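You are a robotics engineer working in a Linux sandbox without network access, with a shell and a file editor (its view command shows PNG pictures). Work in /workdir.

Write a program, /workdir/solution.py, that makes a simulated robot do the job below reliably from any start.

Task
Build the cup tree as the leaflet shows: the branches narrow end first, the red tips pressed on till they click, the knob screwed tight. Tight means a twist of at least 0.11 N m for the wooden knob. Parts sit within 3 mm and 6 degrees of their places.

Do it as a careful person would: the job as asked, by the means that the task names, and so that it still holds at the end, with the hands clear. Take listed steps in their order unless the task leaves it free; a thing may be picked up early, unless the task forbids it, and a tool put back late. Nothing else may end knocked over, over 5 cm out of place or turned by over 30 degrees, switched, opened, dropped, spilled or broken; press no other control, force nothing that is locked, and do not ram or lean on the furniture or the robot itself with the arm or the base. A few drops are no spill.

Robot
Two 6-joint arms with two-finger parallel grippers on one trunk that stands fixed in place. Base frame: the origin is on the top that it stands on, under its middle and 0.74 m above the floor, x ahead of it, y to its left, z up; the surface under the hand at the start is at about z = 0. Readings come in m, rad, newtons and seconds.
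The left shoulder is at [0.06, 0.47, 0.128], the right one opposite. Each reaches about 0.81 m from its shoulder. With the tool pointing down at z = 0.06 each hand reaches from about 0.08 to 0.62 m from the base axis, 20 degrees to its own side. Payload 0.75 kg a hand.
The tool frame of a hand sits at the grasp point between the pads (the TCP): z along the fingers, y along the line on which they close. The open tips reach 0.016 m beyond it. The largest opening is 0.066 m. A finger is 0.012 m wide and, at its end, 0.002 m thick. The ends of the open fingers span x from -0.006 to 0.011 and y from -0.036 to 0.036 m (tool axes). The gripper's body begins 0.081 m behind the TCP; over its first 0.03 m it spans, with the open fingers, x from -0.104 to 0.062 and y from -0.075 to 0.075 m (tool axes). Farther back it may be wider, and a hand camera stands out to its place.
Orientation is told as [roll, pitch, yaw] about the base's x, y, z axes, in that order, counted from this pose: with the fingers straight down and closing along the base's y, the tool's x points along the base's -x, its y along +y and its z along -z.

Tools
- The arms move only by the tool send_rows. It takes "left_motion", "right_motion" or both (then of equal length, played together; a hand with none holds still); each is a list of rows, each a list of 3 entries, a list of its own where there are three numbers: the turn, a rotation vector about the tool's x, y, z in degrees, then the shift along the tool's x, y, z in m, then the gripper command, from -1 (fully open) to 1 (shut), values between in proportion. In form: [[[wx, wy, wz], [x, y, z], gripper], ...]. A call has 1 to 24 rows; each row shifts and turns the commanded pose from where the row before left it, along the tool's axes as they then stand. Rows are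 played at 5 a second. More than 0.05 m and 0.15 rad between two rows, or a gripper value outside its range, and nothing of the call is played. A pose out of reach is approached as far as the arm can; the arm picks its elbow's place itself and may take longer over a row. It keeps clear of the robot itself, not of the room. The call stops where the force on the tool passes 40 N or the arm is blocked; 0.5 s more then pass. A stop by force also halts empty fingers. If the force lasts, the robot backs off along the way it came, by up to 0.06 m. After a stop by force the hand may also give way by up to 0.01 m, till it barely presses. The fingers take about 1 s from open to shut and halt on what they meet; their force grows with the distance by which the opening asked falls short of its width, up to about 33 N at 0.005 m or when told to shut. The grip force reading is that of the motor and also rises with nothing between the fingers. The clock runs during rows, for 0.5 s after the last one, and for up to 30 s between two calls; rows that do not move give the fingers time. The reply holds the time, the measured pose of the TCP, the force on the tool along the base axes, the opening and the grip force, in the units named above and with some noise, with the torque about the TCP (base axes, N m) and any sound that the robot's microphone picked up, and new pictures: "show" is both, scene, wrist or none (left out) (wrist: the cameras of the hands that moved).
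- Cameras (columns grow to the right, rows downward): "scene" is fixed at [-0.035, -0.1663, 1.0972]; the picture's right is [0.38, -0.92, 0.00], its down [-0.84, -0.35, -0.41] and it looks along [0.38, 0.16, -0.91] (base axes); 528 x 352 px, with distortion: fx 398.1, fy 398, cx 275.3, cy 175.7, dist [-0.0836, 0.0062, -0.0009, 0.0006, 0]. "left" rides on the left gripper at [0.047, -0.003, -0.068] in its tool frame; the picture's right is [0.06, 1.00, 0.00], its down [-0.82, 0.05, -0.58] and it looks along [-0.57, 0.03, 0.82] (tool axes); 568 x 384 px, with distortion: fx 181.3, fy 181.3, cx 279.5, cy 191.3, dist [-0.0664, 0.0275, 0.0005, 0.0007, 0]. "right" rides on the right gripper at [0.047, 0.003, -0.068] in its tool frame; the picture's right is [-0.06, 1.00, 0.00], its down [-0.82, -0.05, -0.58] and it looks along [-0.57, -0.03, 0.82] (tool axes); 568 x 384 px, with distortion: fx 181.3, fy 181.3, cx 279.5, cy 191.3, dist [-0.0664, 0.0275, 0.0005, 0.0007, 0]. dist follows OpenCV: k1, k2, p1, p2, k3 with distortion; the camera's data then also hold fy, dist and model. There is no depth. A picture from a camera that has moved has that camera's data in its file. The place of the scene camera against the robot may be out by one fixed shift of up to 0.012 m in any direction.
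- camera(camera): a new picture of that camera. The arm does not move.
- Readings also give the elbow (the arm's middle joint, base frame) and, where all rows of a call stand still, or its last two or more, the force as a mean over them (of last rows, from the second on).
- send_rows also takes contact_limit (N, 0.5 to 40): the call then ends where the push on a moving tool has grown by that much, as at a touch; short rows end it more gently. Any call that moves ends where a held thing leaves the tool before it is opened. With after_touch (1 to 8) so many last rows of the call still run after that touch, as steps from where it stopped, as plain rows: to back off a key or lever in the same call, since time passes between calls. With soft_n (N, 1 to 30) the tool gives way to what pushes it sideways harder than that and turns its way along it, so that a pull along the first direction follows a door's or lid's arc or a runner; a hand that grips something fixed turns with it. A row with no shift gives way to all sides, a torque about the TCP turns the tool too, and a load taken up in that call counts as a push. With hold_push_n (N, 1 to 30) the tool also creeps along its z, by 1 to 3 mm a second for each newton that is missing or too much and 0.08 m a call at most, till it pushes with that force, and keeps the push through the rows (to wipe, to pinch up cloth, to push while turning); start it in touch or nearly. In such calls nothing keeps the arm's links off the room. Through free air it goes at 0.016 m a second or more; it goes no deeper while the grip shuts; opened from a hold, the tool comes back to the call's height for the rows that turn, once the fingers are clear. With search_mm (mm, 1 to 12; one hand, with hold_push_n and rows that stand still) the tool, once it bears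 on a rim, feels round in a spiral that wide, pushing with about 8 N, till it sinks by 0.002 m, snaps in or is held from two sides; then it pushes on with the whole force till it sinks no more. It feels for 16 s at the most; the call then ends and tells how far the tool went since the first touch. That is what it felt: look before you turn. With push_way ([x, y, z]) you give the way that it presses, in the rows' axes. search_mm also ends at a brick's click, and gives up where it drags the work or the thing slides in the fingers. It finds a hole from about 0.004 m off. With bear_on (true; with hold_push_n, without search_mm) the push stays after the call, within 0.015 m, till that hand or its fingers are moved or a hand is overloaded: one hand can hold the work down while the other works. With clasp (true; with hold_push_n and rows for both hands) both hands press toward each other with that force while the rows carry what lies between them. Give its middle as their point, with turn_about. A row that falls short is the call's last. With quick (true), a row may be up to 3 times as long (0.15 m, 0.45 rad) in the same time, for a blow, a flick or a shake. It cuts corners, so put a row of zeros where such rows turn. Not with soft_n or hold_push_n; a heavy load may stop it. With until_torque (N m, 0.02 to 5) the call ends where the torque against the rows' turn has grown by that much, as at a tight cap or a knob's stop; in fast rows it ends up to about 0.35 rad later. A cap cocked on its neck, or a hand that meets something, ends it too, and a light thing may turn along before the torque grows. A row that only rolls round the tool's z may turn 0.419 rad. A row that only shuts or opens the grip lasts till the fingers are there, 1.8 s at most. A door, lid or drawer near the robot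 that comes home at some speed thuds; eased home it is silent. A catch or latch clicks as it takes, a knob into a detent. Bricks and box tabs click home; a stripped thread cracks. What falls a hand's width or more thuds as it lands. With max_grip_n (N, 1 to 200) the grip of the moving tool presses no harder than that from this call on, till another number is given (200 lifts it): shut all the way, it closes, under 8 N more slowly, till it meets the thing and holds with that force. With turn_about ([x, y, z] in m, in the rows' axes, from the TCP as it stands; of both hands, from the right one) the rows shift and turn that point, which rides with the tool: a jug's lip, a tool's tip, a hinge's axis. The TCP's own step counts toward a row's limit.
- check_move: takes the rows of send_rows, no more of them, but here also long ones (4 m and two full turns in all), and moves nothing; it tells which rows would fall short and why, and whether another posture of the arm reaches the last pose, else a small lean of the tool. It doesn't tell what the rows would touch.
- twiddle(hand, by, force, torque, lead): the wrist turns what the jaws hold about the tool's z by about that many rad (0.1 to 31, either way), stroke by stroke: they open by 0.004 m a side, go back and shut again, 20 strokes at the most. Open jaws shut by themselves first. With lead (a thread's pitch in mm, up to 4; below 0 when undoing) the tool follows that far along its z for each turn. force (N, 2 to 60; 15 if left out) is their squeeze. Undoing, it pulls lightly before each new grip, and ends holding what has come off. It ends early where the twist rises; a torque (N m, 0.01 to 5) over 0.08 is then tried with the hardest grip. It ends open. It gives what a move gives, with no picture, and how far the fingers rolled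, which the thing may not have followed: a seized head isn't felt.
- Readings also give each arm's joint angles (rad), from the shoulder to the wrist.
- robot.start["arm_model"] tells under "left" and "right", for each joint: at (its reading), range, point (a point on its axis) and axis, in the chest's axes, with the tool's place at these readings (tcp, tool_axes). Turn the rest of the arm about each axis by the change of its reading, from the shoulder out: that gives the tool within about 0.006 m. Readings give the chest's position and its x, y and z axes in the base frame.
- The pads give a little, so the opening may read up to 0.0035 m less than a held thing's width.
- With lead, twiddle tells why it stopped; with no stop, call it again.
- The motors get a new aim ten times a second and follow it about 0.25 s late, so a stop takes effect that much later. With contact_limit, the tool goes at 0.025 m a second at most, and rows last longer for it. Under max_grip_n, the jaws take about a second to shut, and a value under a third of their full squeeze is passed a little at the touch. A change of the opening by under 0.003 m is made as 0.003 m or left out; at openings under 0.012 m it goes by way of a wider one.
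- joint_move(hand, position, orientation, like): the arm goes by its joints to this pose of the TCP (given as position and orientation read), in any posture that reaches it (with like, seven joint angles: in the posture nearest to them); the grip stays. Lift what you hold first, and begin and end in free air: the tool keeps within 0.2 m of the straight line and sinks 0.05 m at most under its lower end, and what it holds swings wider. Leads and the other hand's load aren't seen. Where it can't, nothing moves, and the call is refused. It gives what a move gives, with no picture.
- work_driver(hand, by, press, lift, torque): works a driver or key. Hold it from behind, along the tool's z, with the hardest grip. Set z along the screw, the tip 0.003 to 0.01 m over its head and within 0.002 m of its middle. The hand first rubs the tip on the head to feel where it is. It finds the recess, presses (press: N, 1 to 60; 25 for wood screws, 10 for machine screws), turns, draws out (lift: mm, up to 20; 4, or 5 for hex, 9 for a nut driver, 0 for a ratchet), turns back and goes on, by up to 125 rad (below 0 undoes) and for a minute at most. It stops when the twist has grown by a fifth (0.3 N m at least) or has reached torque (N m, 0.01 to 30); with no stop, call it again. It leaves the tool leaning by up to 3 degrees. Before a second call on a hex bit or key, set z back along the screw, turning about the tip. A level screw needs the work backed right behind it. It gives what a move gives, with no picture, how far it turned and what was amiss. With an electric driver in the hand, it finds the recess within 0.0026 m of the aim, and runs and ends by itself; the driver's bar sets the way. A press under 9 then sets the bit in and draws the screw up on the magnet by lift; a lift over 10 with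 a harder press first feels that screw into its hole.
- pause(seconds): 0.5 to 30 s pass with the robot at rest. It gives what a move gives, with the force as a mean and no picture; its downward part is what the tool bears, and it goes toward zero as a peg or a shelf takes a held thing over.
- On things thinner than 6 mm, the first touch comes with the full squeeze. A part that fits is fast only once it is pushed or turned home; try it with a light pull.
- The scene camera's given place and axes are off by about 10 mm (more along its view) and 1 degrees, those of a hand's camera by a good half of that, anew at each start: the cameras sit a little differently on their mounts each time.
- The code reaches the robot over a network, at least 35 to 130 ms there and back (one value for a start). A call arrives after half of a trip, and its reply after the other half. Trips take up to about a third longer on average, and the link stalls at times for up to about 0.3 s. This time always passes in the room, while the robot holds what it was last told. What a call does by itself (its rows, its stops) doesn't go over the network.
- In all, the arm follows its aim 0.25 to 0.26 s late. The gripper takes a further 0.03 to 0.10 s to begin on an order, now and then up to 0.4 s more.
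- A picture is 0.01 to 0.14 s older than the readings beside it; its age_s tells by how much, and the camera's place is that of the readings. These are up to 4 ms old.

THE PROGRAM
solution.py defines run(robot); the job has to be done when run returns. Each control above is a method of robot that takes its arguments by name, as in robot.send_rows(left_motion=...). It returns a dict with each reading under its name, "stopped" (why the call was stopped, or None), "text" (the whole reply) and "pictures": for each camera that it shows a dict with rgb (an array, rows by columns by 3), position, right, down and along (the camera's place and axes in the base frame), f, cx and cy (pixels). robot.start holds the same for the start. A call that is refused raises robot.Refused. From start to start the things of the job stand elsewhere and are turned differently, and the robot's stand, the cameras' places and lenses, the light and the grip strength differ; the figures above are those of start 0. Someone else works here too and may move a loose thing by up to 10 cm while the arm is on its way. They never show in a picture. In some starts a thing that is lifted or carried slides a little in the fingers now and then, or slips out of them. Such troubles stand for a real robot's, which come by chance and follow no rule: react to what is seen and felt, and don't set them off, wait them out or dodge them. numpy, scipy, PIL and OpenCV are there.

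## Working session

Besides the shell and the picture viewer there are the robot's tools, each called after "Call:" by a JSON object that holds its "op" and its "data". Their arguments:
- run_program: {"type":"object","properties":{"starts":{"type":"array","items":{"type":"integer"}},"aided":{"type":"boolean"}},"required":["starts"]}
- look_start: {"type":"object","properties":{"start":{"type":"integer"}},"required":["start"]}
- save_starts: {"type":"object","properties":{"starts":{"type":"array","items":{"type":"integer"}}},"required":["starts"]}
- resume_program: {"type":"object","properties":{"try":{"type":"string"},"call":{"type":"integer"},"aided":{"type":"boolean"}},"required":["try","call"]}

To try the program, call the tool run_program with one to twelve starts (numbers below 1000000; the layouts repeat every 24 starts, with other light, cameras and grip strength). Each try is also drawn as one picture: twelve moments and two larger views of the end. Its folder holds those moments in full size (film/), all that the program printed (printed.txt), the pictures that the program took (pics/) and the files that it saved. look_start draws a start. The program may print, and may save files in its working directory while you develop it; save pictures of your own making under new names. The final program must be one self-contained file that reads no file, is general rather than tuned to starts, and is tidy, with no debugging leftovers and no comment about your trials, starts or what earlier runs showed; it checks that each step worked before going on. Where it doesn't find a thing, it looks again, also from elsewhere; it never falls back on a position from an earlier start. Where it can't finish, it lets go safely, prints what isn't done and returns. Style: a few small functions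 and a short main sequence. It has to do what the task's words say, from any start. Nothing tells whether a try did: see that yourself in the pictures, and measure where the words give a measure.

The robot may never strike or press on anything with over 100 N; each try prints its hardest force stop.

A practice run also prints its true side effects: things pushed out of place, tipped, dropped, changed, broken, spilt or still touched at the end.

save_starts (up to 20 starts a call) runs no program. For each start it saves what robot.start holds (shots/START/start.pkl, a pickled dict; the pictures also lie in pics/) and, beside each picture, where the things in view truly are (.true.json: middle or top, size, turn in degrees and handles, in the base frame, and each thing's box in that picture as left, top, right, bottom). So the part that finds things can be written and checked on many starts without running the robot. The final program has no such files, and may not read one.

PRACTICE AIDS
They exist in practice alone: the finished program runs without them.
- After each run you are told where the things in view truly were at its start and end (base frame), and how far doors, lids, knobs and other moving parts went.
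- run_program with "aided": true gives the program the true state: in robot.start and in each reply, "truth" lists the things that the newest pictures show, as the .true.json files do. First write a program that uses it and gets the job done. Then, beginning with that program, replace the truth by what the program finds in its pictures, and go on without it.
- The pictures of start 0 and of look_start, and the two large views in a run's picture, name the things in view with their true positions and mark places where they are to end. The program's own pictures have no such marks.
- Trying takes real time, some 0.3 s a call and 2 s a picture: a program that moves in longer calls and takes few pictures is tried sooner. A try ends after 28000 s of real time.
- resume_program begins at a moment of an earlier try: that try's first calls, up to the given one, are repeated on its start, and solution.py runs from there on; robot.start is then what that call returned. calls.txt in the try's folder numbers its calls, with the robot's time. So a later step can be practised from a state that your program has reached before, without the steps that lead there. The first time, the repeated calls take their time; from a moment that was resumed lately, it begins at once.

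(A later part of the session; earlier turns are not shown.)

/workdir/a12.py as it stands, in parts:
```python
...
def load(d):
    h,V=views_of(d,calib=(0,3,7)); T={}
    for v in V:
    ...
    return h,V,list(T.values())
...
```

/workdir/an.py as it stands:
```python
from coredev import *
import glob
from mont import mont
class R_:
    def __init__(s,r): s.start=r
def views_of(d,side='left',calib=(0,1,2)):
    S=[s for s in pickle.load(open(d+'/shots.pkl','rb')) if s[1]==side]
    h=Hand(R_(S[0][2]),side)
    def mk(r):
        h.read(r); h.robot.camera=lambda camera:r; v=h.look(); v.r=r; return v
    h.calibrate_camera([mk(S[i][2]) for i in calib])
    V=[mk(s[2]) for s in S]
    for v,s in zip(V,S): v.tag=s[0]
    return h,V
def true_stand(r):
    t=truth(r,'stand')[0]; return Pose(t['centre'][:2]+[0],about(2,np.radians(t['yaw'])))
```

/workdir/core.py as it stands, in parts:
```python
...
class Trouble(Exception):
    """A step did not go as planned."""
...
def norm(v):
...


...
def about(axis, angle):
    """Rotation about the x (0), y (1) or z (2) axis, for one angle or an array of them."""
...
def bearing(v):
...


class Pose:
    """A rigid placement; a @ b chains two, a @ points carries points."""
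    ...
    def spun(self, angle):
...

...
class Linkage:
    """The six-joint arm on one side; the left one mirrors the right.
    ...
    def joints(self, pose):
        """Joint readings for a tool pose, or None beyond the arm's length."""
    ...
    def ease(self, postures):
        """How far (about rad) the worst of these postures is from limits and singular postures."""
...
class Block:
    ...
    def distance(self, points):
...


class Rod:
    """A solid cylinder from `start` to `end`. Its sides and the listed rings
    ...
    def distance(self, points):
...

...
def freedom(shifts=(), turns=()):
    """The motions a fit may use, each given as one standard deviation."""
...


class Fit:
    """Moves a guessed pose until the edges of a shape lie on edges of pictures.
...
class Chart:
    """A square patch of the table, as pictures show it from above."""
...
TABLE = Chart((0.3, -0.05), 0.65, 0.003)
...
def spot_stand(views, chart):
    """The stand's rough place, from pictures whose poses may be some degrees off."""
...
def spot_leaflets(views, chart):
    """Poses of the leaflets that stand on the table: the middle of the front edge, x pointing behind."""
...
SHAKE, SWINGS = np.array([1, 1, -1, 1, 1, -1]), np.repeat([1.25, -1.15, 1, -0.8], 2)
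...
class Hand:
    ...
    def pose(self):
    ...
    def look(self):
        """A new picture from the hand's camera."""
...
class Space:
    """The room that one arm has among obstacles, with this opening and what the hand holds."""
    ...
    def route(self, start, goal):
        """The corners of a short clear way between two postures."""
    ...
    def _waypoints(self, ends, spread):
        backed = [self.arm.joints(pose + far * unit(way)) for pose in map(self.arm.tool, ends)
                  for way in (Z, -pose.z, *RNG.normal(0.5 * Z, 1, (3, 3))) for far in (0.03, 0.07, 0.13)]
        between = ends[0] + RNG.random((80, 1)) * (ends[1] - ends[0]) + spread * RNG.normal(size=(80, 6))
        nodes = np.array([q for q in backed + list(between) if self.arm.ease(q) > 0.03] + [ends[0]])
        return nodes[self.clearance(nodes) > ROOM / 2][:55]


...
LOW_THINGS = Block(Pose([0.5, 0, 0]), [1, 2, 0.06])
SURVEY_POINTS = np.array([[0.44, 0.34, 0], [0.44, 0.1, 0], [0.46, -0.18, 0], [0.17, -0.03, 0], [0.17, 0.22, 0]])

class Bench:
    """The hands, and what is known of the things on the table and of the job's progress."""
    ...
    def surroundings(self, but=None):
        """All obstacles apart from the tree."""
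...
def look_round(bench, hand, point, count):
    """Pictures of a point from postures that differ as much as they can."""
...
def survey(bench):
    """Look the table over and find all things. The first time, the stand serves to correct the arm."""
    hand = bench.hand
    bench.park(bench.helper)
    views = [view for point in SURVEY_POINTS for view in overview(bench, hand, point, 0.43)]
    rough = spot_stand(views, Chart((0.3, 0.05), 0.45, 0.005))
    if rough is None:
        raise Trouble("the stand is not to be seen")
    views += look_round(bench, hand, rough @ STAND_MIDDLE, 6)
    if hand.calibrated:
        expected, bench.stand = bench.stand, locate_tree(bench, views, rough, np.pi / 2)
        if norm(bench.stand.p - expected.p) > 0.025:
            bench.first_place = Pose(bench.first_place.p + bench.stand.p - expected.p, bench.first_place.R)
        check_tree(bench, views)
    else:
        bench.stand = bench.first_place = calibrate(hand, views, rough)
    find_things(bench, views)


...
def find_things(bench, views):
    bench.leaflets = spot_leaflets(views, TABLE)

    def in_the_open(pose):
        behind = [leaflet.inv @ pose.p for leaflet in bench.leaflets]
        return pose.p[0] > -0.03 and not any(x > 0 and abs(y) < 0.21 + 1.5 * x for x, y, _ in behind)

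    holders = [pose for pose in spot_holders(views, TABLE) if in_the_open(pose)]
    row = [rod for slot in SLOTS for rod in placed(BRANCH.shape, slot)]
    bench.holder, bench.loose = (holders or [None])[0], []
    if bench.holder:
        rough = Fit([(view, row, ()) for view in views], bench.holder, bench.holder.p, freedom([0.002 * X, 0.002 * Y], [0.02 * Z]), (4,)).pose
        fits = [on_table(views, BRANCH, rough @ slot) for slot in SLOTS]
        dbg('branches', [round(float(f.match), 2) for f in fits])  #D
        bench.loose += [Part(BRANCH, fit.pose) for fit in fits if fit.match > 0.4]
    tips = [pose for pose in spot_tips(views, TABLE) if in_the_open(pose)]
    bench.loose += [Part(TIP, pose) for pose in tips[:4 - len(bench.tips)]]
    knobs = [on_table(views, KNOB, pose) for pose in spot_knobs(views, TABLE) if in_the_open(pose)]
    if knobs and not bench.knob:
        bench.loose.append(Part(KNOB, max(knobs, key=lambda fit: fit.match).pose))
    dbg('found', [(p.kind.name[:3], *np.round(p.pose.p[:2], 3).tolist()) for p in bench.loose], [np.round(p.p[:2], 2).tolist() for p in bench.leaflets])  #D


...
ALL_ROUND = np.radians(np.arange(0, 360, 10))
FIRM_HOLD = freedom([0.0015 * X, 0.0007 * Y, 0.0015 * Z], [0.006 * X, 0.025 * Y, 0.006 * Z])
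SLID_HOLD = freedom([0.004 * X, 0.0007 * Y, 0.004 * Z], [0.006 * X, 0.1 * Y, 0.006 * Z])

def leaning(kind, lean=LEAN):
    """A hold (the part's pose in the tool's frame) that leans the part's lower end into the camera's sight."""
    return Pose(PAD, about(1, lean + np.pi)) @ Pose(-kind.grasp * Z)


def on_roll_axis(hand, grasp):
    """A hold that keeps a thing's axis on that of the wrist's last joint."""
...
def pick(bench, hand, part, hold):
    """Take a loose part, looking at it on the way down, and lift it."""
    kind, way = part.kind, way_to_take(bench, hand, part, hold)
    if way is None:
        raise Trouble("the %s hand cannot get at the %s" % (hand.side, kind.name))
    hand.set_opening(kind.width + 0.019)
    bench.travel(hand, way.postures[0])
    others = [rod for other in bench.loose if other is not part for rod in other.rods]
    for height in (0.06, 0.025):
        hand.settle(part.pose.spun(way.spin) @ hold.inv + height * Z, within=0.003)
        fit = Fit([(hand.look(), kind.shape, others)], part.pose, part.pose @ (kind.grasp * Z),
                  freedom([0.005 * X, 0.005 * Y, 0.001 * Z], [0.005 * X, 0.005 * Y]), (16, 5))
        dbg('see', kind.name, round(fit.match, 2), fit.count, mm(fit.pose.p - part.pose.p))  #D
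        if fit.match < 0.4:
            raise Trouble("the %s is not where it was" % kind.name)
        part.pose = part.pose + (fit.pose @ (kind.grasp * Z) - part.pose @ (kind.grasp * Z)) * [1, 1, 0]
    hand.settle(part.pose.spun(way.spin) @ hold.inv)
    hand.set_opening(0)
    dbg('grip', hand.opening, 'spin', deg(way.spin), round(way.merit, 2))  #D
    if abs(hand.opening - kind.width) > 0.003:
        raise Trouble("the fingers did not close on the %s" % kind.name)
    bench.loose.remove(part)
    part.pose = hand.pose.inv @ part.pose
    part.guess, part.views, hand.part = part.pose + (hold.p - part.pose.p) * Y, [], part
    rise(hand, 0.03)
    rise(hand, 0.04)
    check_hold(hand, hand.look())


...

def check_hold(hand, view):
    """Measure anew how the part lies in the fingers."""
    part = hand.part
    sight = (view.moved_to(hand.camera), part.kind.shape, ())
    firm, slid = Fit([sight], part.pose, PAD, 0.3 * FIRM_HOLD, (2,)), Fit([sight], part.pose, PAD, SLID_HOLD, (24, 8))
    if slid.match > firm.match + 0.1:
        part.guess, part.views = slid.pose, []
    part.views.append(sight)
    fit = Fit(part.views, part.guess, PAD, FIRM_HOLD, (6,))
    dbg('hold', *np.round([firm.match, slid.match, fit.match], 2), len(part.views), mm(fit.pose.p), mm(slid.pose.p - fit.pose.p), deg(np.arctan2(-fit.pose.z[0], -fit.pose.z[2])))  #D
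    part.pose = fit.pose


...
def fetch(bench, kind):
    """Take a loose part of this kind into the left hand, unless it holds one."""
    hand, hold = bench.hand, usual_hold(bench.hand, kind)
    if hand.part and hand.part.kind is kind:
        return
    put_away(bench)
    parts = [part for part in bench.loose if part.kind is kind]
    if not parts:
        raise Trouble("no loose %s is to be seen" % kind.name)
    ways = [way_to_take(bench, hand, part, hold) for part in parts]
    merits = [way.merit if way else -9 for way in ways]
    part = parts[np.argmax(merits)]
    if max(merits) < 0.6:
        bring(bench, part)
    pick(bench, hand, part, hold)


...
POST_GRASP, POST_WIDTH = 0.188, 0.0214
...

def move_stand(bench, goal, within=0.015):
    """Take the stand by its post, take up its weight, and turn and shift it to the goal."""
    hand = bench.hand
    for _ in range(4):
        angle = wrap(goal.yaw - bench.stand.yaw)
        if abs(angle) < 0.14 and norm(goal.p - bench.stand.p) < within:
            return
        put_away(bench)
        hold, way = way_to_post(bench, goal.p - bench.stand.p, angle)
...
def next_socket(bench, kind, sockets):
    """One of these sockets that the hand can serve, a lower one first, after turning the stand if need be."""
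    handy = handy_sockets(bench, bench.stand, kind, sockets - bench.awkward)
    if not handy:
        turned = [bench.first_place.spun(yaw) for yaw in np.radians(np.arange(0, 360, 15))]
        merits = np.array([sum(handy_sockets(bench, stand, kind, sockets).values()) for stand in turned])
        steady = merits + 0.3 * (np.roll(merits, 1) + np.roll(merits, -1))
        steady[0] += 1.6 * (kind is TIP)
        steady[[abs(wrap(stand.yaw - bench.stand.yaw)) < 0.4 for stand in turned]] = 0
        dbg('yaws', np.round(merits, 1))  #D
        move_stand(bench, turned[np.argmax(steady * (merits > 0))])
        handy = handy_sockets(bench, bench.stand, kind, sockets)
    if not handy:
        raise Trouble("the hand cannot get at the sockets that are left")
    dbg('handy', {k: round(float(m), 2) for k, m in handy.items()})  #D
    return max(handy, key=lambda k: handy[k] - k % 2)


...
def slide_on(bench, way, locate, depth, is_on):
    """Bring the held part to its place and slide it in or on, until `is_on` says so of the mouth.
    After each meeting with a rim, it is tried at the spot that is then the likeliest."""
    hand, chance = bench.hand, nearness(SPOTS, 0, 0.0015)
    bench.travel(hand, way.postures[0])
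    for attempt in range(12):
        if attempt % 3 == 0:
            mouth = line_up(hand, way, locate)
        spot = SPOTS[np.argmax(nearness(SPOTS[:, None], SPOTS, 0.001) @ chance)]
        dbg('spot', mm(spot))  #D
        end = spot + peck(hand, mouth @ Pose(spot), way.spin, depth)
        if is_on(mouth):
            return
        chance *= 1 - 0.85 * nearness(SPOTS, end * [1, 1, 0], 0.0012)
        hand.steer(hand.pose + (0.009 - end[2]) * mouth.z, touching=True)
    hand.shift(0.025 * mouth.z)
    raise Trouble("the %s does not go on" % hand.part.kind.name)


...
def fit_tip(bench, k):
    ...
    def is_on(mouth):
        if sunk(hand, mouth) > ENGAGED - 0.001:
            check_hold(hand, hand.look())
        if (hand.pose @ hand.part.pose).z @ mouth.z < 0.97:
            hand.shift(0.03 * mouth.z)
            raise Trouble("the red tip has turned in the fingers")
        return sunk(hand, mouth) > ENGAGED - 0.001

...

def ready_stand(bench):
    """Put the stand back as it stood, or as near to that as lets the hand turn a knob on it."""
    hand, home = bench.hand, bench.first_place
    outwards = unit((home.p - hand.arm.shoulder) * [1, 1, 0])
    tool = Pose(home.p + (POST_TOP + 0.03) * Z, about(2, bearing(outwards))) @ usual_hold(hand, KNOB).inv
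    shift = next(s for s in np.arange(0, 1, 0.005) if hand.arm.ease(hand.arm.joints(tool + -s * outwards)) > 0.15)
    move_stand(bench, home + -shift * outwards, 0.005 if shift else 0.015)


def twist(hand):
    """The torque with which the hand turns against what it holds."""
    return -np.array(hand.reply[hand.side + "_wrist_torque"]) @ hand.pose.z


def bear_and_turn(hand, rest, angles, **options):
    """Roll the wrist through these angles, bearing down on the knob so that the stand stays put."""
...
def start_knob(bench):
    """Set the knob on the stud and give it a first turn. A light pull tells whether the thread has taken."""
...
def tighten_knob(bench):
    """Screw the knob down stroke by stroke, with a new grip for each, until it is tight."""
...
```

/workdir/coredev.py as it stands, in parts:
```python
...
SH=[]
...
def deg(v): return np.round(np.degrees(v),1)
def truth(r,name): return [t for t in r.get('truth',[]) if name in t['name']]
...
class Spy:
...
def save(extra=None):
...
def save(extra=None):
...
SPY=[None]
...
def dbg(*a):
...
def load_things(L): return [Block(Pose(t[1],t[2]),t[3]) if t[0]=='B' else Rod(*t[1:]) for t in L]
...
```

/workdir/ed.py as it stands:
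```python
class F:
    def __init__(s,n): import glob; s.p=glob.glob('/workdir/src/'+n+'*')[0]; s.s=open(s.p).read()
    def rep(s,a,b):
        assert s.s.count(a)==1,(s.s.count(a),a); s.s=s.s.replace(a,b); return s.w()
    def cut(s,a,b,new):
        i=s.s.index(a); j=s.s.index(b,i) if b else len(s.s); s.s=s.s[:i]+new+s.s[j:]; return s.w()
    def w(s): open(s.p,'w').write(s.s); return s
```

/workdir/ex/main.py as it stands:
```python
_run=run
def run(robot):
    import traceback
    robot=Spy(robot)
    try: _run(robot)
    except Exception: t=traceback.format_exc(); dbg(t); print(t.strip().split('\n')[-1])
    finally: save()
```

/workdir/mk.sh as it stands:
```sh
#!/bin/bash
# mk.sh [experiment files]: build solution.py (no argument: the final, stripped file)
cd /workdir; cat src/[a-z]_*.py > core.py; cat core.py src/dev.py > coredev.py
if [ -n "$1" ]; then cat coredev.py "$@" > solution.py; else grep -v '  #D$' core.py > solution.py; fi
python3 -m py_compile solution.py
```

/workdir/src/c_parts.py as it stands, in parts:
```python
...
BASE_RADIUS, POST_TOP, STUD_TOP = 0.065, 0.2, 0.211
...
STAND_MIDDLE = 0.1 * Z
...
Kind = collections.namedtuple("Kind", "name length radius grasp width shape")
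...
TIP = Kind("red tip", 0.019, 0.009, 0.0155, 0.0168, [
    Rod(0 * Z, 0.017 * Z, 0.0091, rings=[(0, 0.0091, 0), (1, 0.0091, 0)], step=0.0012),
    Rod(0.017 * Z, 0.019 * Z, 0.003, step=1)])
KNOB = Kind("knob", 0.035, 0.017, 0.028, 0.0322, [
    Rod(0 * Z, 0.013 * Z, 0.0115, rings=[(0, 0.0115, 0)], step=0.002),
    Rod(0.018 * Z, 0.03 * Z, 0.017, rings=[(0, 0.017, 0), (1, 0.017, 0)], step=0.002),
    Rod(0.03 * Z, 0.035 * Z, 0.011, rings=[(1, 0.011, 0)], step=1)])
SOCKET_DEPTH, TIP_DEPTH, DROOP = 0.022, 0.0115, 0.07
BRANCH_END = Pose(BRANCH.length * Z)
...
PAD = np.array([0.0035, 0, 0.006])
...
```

View /workdir/v/a.png

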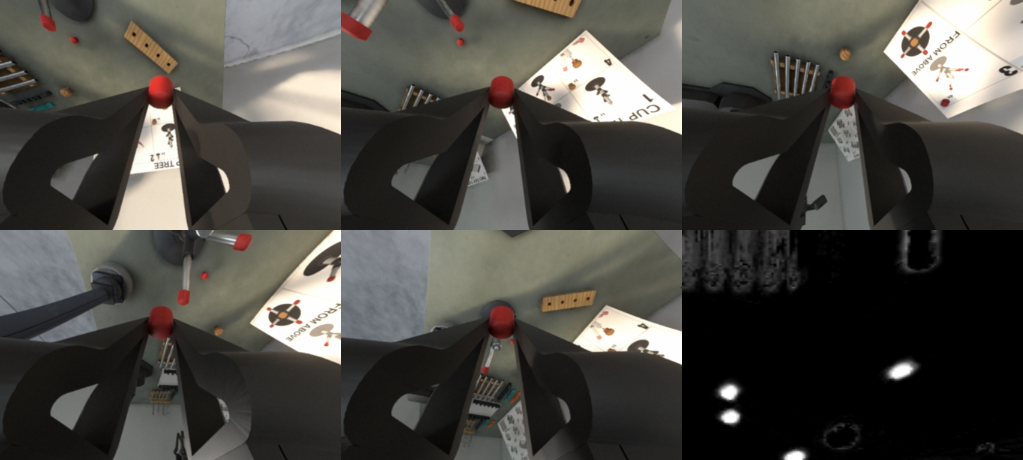

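```bash
cd /workdir && python3 - <<'E'
from ed import F
f=F('g_')
f.rep("bench.leaflets = spot_leaflets(views, TABLE)","bench.leaflets = [pose for pose in spot_leaflets(views, TABLE) if pose.p[0] > BACK_OF_TABLE]")
f.rep("SURVEY_POINTS =","BACK_OF_TABLE, STAND_AREA = 0.4, Chart((0.3, 0.05), 0.45, 0.005)\nSURVEY_POINTS =")
f.cut("    rough = spot_stand(views, Chart((0.3","    if hand.calibrated:",'''    rough = spot_stand(views, STAND_AREA) or bench.stand or Pose(SURVEY_POINTS.mean(0))
    views += look_round(bench, hand, rough @ STAND_MIDDLE, 6)
    rough = spot_stand(views, STAND_AREA)
    if rough is None:
        raise Trouble("the stand is not to be seen")
''')
f=F('f_')
f.rep('''        between = ends[0]''','''        raised = [np.r_[end[0], end[1] - up, end[2] - bend, end[3:]] for end in ends for up in (0.2, 0.45) for bend in (0, 0.3)]
        between = ends[0]''').rep("for q in backed + list(between)","for q in raised + backed + list(between)").rep("[:55]","[:65]")
f=F('c_')
f.cut('KNOB = Kind(','SOCKET_DEPTH, TIP','''KNOB = Kind("knob", 0.035, 0.017, 0.028, 0.0322, [
    Rod(0 * Z, 0.013 * Z, 0.012, rings=[(0, 0.0118, 0)], step=0.002),
    Rod(0.018 * Z, 0.031 * Z, 0.0168, rings=[(0, 0.0168, 0), (1, 0.0166, 0)], step=0.002),
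    Rod(0.031 * Z, 0.035 * Z, 0.012, step=1)])
''')
f=F('h_')
f.cut("FIRM_HOLD =","\n\ndef leaning","")
f.rep('''def check_hold(hand, view):''','''def play_in_fingers(kind, shift, tilt):
    """The motions of a part between the pads. The knob's round head doesn't show its tilt."""
    return freedom([shift * X, 0.0007 * Y, shift * Z], [0.006 * X, (0.006 if kind is KNOB else tilt) * Y, 0.006 * Z])


def check_hold(hand, view):''')
f.rep('''    firm, slid = Fit([sight], part.pose, PAD, 0.3 * FIRM_HOLD, (2,)), Fit([sight], part.pose, PAD, SLID_HOLD, (24, 8))
''','''    small, large = play_in_fingers(part.kind, 0.0015, 0.025), play_in_fingers(part.kind, 0.004, 0.1)
    firm, slid = Fit([sight], part.pose, PAD, 0.3 * small, (2,)), Fit([sight], part.pose, PAD, large, (24, 8))
''').rep("PAD, FIRM_HOLD, (6,))","PAD, small, (6,))")
f.rep("if hand.part and hand.part.kind is kind:","if hand.part and hand.part.kind is kind and not hand.part.balked:")
f.rep("part.guess, part.views, hand.part = part.pose + (hold.p - part.pose.p) * Y, [], part","part.guess, part.views, part.balked, hand.part = part.pose + (hold.p - part.pose.p) * Y, [], False, part")
f=F('i_')
f.rep('''    hand.shift(0.025 * mouth.z)
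''','''    hand.part.balked = True
    hand.shift(0.025 * mouth.z)
''')
f.rep('''            hand.shift(0.03 * mouth.z)
''','''            hand.part.balked = True
            hand.shift(0.03 * mouth.z)
''')
f.rep('''def move_stand(''','''def place_in_reach(bench, grasp):
    """The place nearest to the stand's first one that is clear of other things, and where the hand
    can take something on the post at this height with upright fingers."""
    hand, home = bench.hand, bench.first_place
    points = Chart(home.p, 0.2, 0.005).points.reshape(-1, 3)
    room = np.min([thing.distance(points + 0.005 * Z) for thing in bench.surroundings()], 0) - BASE_RADIUS
    shift = np.linalg.norm(points - home.p, axis=1)
    for k in np.argsort(shift + (shift > 0.001) * 1.5 * np.maximum(0.04 - room, 0) + (room < 0.012)):
        outwards = about(2, bearing(points[k] - hand.arm.shoulder))
        if hand.arm.ease(hand.arm.joints(Pose(points[k] + 0.03 * Z, outwards) @ on_roll_axis(hand, grasp).inv)) > 0.15:
            return Pose(points[k], home.R)
    raise Trouble("there is no place for the stand within reach")


def move_stand(''')
f.rep("turned = [bench.first_place.spun(yaw) for yaw in np.radians(np.arange(0, 360, 15))]","place = place_in_reach(bench, POST_GRASP)\n        turned = [place.spun(yaw) for yaw in np.radians(np.arange(0, 360, 15))]")
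f=F('j_')
f.cut("def ready_stand","def twist",'''def ready_stand(bench):
    """Put the stand back as it stood, or as near to that as lets the hand turn a knob on it."""
    place = place_in_reach(bench, POST_TOP + KNOB.grasp)
    move_stand(bench, place, 0.007 if norm(place.p - bench.first_place.p) > 0.001 else 0.015)


''')
E
./mk.sh ex/main.py; cat > c9.py <<'E'
from an import *
import time
m,off,bp,bR,sph_,obs,a,b=pickle.load(open('runs/035_start1/route.pkl','rb'))
arm=Linkage('left'); arm.offsets=off; arm.bias=Pose(bp,bR); S=Space(arm,load_things(obs),0.03); S.spheres=sph_
for i in range(5):
    t=time.time()
    try: print(len(S.route(a,b)),time.time()-t)
    except Trouble as e: print(e)
E
python3 c9.py
cat > ex/knob.py <<'E'
def final_twist(hand, rest):
    def show(tag):
        hand.look(); T=SPY[0].last; k=truth(SH[-1][2],'knob'); s=truth(SH[-1][2],'stand')
        dbg(tag,'q6',deg(hand.q[5]),'lag',deg(hand.aim[5]-hand.q[5]),'twist',round(twist(hand),2),'knob',k and k[0]['yaw'],'stand',s and s[0]['yaw'])
    show('stop'); a0=hand.q[5]
    for i,angle in enumerate(a0 - 0.025 * np.arange(1, 21)):
        bear_and_turn(hand, rest, [angle] * (len(SWINGS) + 1)); show('step')
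        if twist(hand)>.6: break
    return 1
def run(robot):
    import traceback
    robot=Spy(robot)
    try:
        bench=Bench(robot); survey(bench); ready_stand(bench); start_knob(bench); tighten_knob(bench)
    except Exception: t=traceback.format_exc(); dbg(t); print(t.strip().split('\n')[-1])
    finally: save()
E
./mk.sh ex/knob.py
```

```text
3 11.728526830673218
3 5.018492221832275
2 4.987495183944702
2 2.4205081462860107
3 9.11831283569336
```

Call:
{"op": "run_program", "data": {"starts": [14,18], "aided": true}}

```text
start 14: the program ran to its end; ended at 51 s after 39 calls; force stops 0; side effects: none; picture: runs/036_start14/film.png
truly, at the start (base frame, m): cup tree stand middle [0.367, 0.032, 0.106], turned -83.0 degrees; steel branch middle [0.272, 0.252, 0.051], turned -92.0 degrees; steel branch middle [0.318, 0.25, 0.051], turned -92.0 degrees; steel branch middle [0.364, 0.249, 0.051], turned -92.0 degrees; steel branch middle [0.41, 0.247, 0.051], turned -92.0 degrees; red tip cap middle [0.264, 0.071, 0.01], turned 105.0 degrees; red tip cap middle [0.211, 0.078, 0.01], turned 128.0 degrees; red tip cap middle [0.124, -0.069, 0.01], turned 7.0 degrees; red tip cap middle [0.374, -0.097, 0.01], turned -66.0 degrees; wooden knob middle [0.418, 0.165, 0.018], turned -123.0 degrees; wooden branch holder middle [0.341, 0.25, 0.012], turned -2.0 degrees; leaflet middle [0.614, 0.226, 0.133], turned -97.0 degrees; long bright tube middle [0.291, -0.28, 0.022], turned -90.0 degrees; long bright tube middle [0.26, -0.28, 0.022], turned -90.0 degrees; long bright tube middle [0.322, -0.28, 0.022], turned -90.0 degrees; long bright tube middle [0.229, -0.28, 0.022], turned -90.0 degrees
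truly, at the end (base frame, m): cup tree stand middle [0.353, 0.039, 0.106], turned -91.0 degrees; steel branch middle [0.272, 0.252, 0.051], turned -92.0 degrees; steel branch middle [0.318, 0.25, 0.051], turned -92.0 degrees; steel branch middle [0.364, 0.249, 0.051], turned -92.0 degrees; steel branch middle [0.41, 0.247, 0.051], turned -92.0 degrees; red tip cap middle [0.264, 0.071, 0.01], turned 105.0 degrees; red tip cap middle [0.211, 0.078, 0.01], turned 128.0 degrees; red tip cap middle [0.124, -0.069, 0.01], turned 7.0 degrees; red tip cap middle [0.374, -0.097, 0.01], turned -66.0 degrees; wooden knob middle [0.418, 0.165, 0.018], turned -123.0 degrees; wooden branch holder middle [0.341, 0.25, 0.012], turned -2.0 degrees; white rack base middle [0.325, -0.55, 0.02], turned -90.0 degrees; leaflet middle [0.614, 0.226, 0.133], turned -97.0 degrees; long bright tube middle [0.291, -0.28, 0.022], turned -90.0 degrees; long bright tube middle [0.322, -0.28, 0.022], turned -90.0 degrees; long bright tube middle [0.26, -0.28, 0.022], turned -90.0 degrees
<run_path>.Trouble: the stand is not where it should be

start 18: the program ran to its end; ended at 222 s after 126 calls; force stops 0; side effects: none; picture: runs/036_start18/film.png
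truly, at the start (base frame, m): cup tree stand middle [0.396, 0.23, 0.106], turned -88.0 degrees; steel branch middle [0.258, 0.374, 0.051], turned -88.0 degrees; steel branch middle [0.304, 0.376, 0.051], turned -88.0 degrees; steel branch middle [0.35, 0.378, 0.051], turned -88.0 degrees; steel branch middle [0.396, 0.38, 0.051], turned -88.0 degrees; red tip cap middle [0.23, 0.136, 0.01], turned 81.0 degrees; red tip cap middle [0.322, -0.05, 0.01], turned -140.0 degrees; red tip cap middle [0.221, 0.212, 0.01], turned -94.0 degrees; red tip cap middle [0.438, 0.062, 0.01], turned -89.0 degrees; wooden knob middle [0.391, 0.108, 0.018], turned -10.0 degrees; wooden branch holder middle [0.327, 0.377, 0.012], turned 2.0 degrees; white rack base middle [0.325, -0.5, 0.02], turned -90.0 degrees; long bright tube middle [0.291, -0.23, 0.022], turned -90.0 degrees; long bright tube middle [0.322, -0.23, 0.022], turned -90.0 degrees; long bright tube middle [0.26, -0.23, 0.022], turned -90.0 degrees; long bright tube middle [0.229, -0.23, 0.022], turned -90.0 degrees
truly, at the end (base frame, m): cup tree stand middle [0.397, 0.233, 0.106], turned -88.0 degrees; steel branch middle [0.258, 0.374, 0.051], turned -88.0 degrees; steel branch middle [0.304, 0.376, 0.051], turned -88.0 degrees; steel branch middle [0.35, 0.378, 0.051], turned -88.0 degrees; steel branch middle [0.396, 0.38, 0.051], turned -88.0 degrees; red tip cap middle [0.23, 0.136, 0.01], turned 81.0 degrees; red tip cap middle [0.322, -0.05, 0.01], turned -140.0 degrees; red tip cap middle [0.221, 0.212, 0.01], turned -94.0 degrees; red tip cap middle [0.438, 0.062, 0.01], turned -89.0 degrees; wooden knob middle [0.397, 0.233, 0.222], turned -151.0 degrees; leaflet middle [0.583, 0.227, 0.133],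 turned -90.0 degrees; wooden branch holder middle [0.327, 0.377, 0.012], turned 2.0 degrees; white rack base middle [0.325, -0.5, 0.02], turned -90.0 degrees; long bright tube middle [0.291, -0.23, 0.022], turned -90.0 degrees; long bright tube middle [0.322, -0.23, 0.022], turned -90.0 degrees; long bright tube middle [0.26, -0.23, 0.022], turned -90.0 degrees
```

```bash
cd /workdir; for s in 14 18; do grep -v -e '  feed' -e 'stroke True' -e colour -e found -e branches runs/036_start$s/dbg.txt | cut -c1-130; done
```

```text
[23] calibrated 11 [-0. -1. -3. 20. 16. -8.] [362.9  28.2   0. ] 97.4
[26] stand 0.73 415 [0.2 1.9 0.7] [-0.3 -0.3 -0.2]
[34] lifted [-2.1  3.8  3.1] 12.0 [-12.5  15.4 -16.9] 0.0216 angle 0.0 shift [-15.2  53.1   0. ] [0.88 0.5  0.99 0.22 1.48 2.24]
[38] expect [346.5  79.9   0. ] 96.7
[39] locate 0.28 [353.   79.2   0. ] 94.9
[39] Traceback (most recent call last):
  File "solution.py", line 1936, in run
    bench=Bench(robot); survey(bench); ready_stand(bench); start_knob(bench); tighten_knob(bench)
                                       ~~~~~~~~~~~^^^^^^^
  File "solution.py", line 1680, in ready_stand
    move_stand(bench, place, 0.007 if norm(place.p - bench.first_place.p) > 0.001 else 0.015)
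    ~~~~~~~~~~^^^^^^^^^^^^^^^^^^^^^^^^^^^^^^^^^^^^^^^^^^^^^^^^^^^^^^^^^^^^^^^^^^^^^^^^^^^^^^^
  File "solution.py", line 1451, in move_stand
    bench.stand = locate_tree(bench, [hand.look()], bench.stand, 0.2 + 0.4 * abs(angle))
                  ~~~~~~~~~~~^^^^^^^^^^^^^^^^^^^^^^^^^^^^^^^^^^^^^^^^^^^^^^^^^^^^^^^^^^^
  File "solution.py", line 1113, in locate_tree
    raise Trouble("the stand is not where it should be")
<run_path>.Trouble: the stand is not where it should be

[23] calibrated 10 [ -0.   2.  -2. -12.  27. -24.] [392. 232.   0.] 91.4
[27] see knob 0.76 79 [ 1.4 -0.4  0.1]
[29] see knob 0.73 84 [-0.3  0.4  0.4]
[32] grip 0.032 spin 310.0 3.06
[35] hold 0.7 0.71 0.71 1 [ 1.1  0.  37.7] [-0.1  0.   0.1] -0.2
[37] hold 0.69 0.7 0.7 2 [ 1.1 -0.  37.5] [ 0.  -0.1 -0.2] -0.3
[37] stand 0.67 420 [ 0.1 -0.7  0.2] [-0.1 -0.  -0.1]
[41] hold 0.7 0.71 0.7 3 [ 1.1  0.  37.5] [ 0.  -0.1 -0.1] -0.4
[41] stand 0.68 405 [0.4 0.2 0.3] [-0.1 -0.1  0.2]
[41] spot [0. 0. 0.]
[44] crept [0.3 0.4 2.8]
[49] peck [ 1.2 -0.4 -3.8]
[49] knob sunk 3.8 [ 1.9 -1.4  1.5]
[52] fast True [ 0.1 -0.1  0.1] 4.7
[60] locate 0.67 [392.7 234.    0. ] 92.7
[60] knob 0.67 86 [ -0.2  -0.3 207.8]
[82]    NOTE send_rows ['stopped in row 15 (left hand): the torque grew by the amount asked; the commanded pose is now the measure
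[82] stroke False [ 2.  -0.2 -0.1] [ 3.7 -2.3  5.6] -0.05 1.09 0.032
[83] stop q6 62.4 lag 0.0 twist -0.05 knob -122.0 stand -87.0
[85] step q6 61.5 lag -0.5 twist -0.01 knob -123.0 stand -87.0
[87] step q6 60.0 lag -0.5 twist -0.01 knob -124.0 stand -87.0
[89] step q6 58.6 lag -0.5 twist -0.03 knob -126.0 stand -87.0
[91] step q6 57.2 lag -0.5 twist 0.06 knob -127.0 stand -87.0
[93] step q6 55.8 lag -0.6 twist 0.07 knob -129.0 stand -87.0
[95] step q6 54.2 lag -0.4 twist -0.0 knob -130.0 stand -87.0
[97] step q6 52.7 lag -0.3 twist -0.02 knob -132.0 stand -87.0
[99] step q6 51.1 lag -0.2 twist 0.01 knob -133.0 stand -87.0
[101] step q6 49.9 lag -0.4 twist -0.03 knob -135.0 stand -87.0
[103] step q6 48.3 lag -0.2 twist -0.0 knob -136.0 stand -87.0
[105] step q6 47.0 lag -0.3 twist -0.01 knob -137.0 stand -87.0
[107] step q6 45.7 lag -0.5 twist 0.05 knob -139.0 stand -88.0
[109] step q6 44.3 lag -0.5 twist 0.03 knob -140.0 stand -88.0
[111] step q6 42.7 lag -0.3 twist -0.02 knob -142.0 stand -88.0
[113] step q6 41.3 lag -0.4 twist -0.06 knob -143.0 stand -88.0
[115] step q6 40.0 lag -0.5 twist 0.05 knob -145.0 stand -88.0
[117] step q6 38.4 lag -0.3 twist 0.04 knob -146.0 stand -88.0
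[119] step q6 37.0 lag -0.4 twist -0.05 knob -148.0 stand -88.0
[121] step q6 35.6 lag -0.4 twist -0.03 knob -149.0 stand -88.0
[123] step q6 34.1 lag -0.3 twist 0.04 knob -151.0 stand -88.0
```

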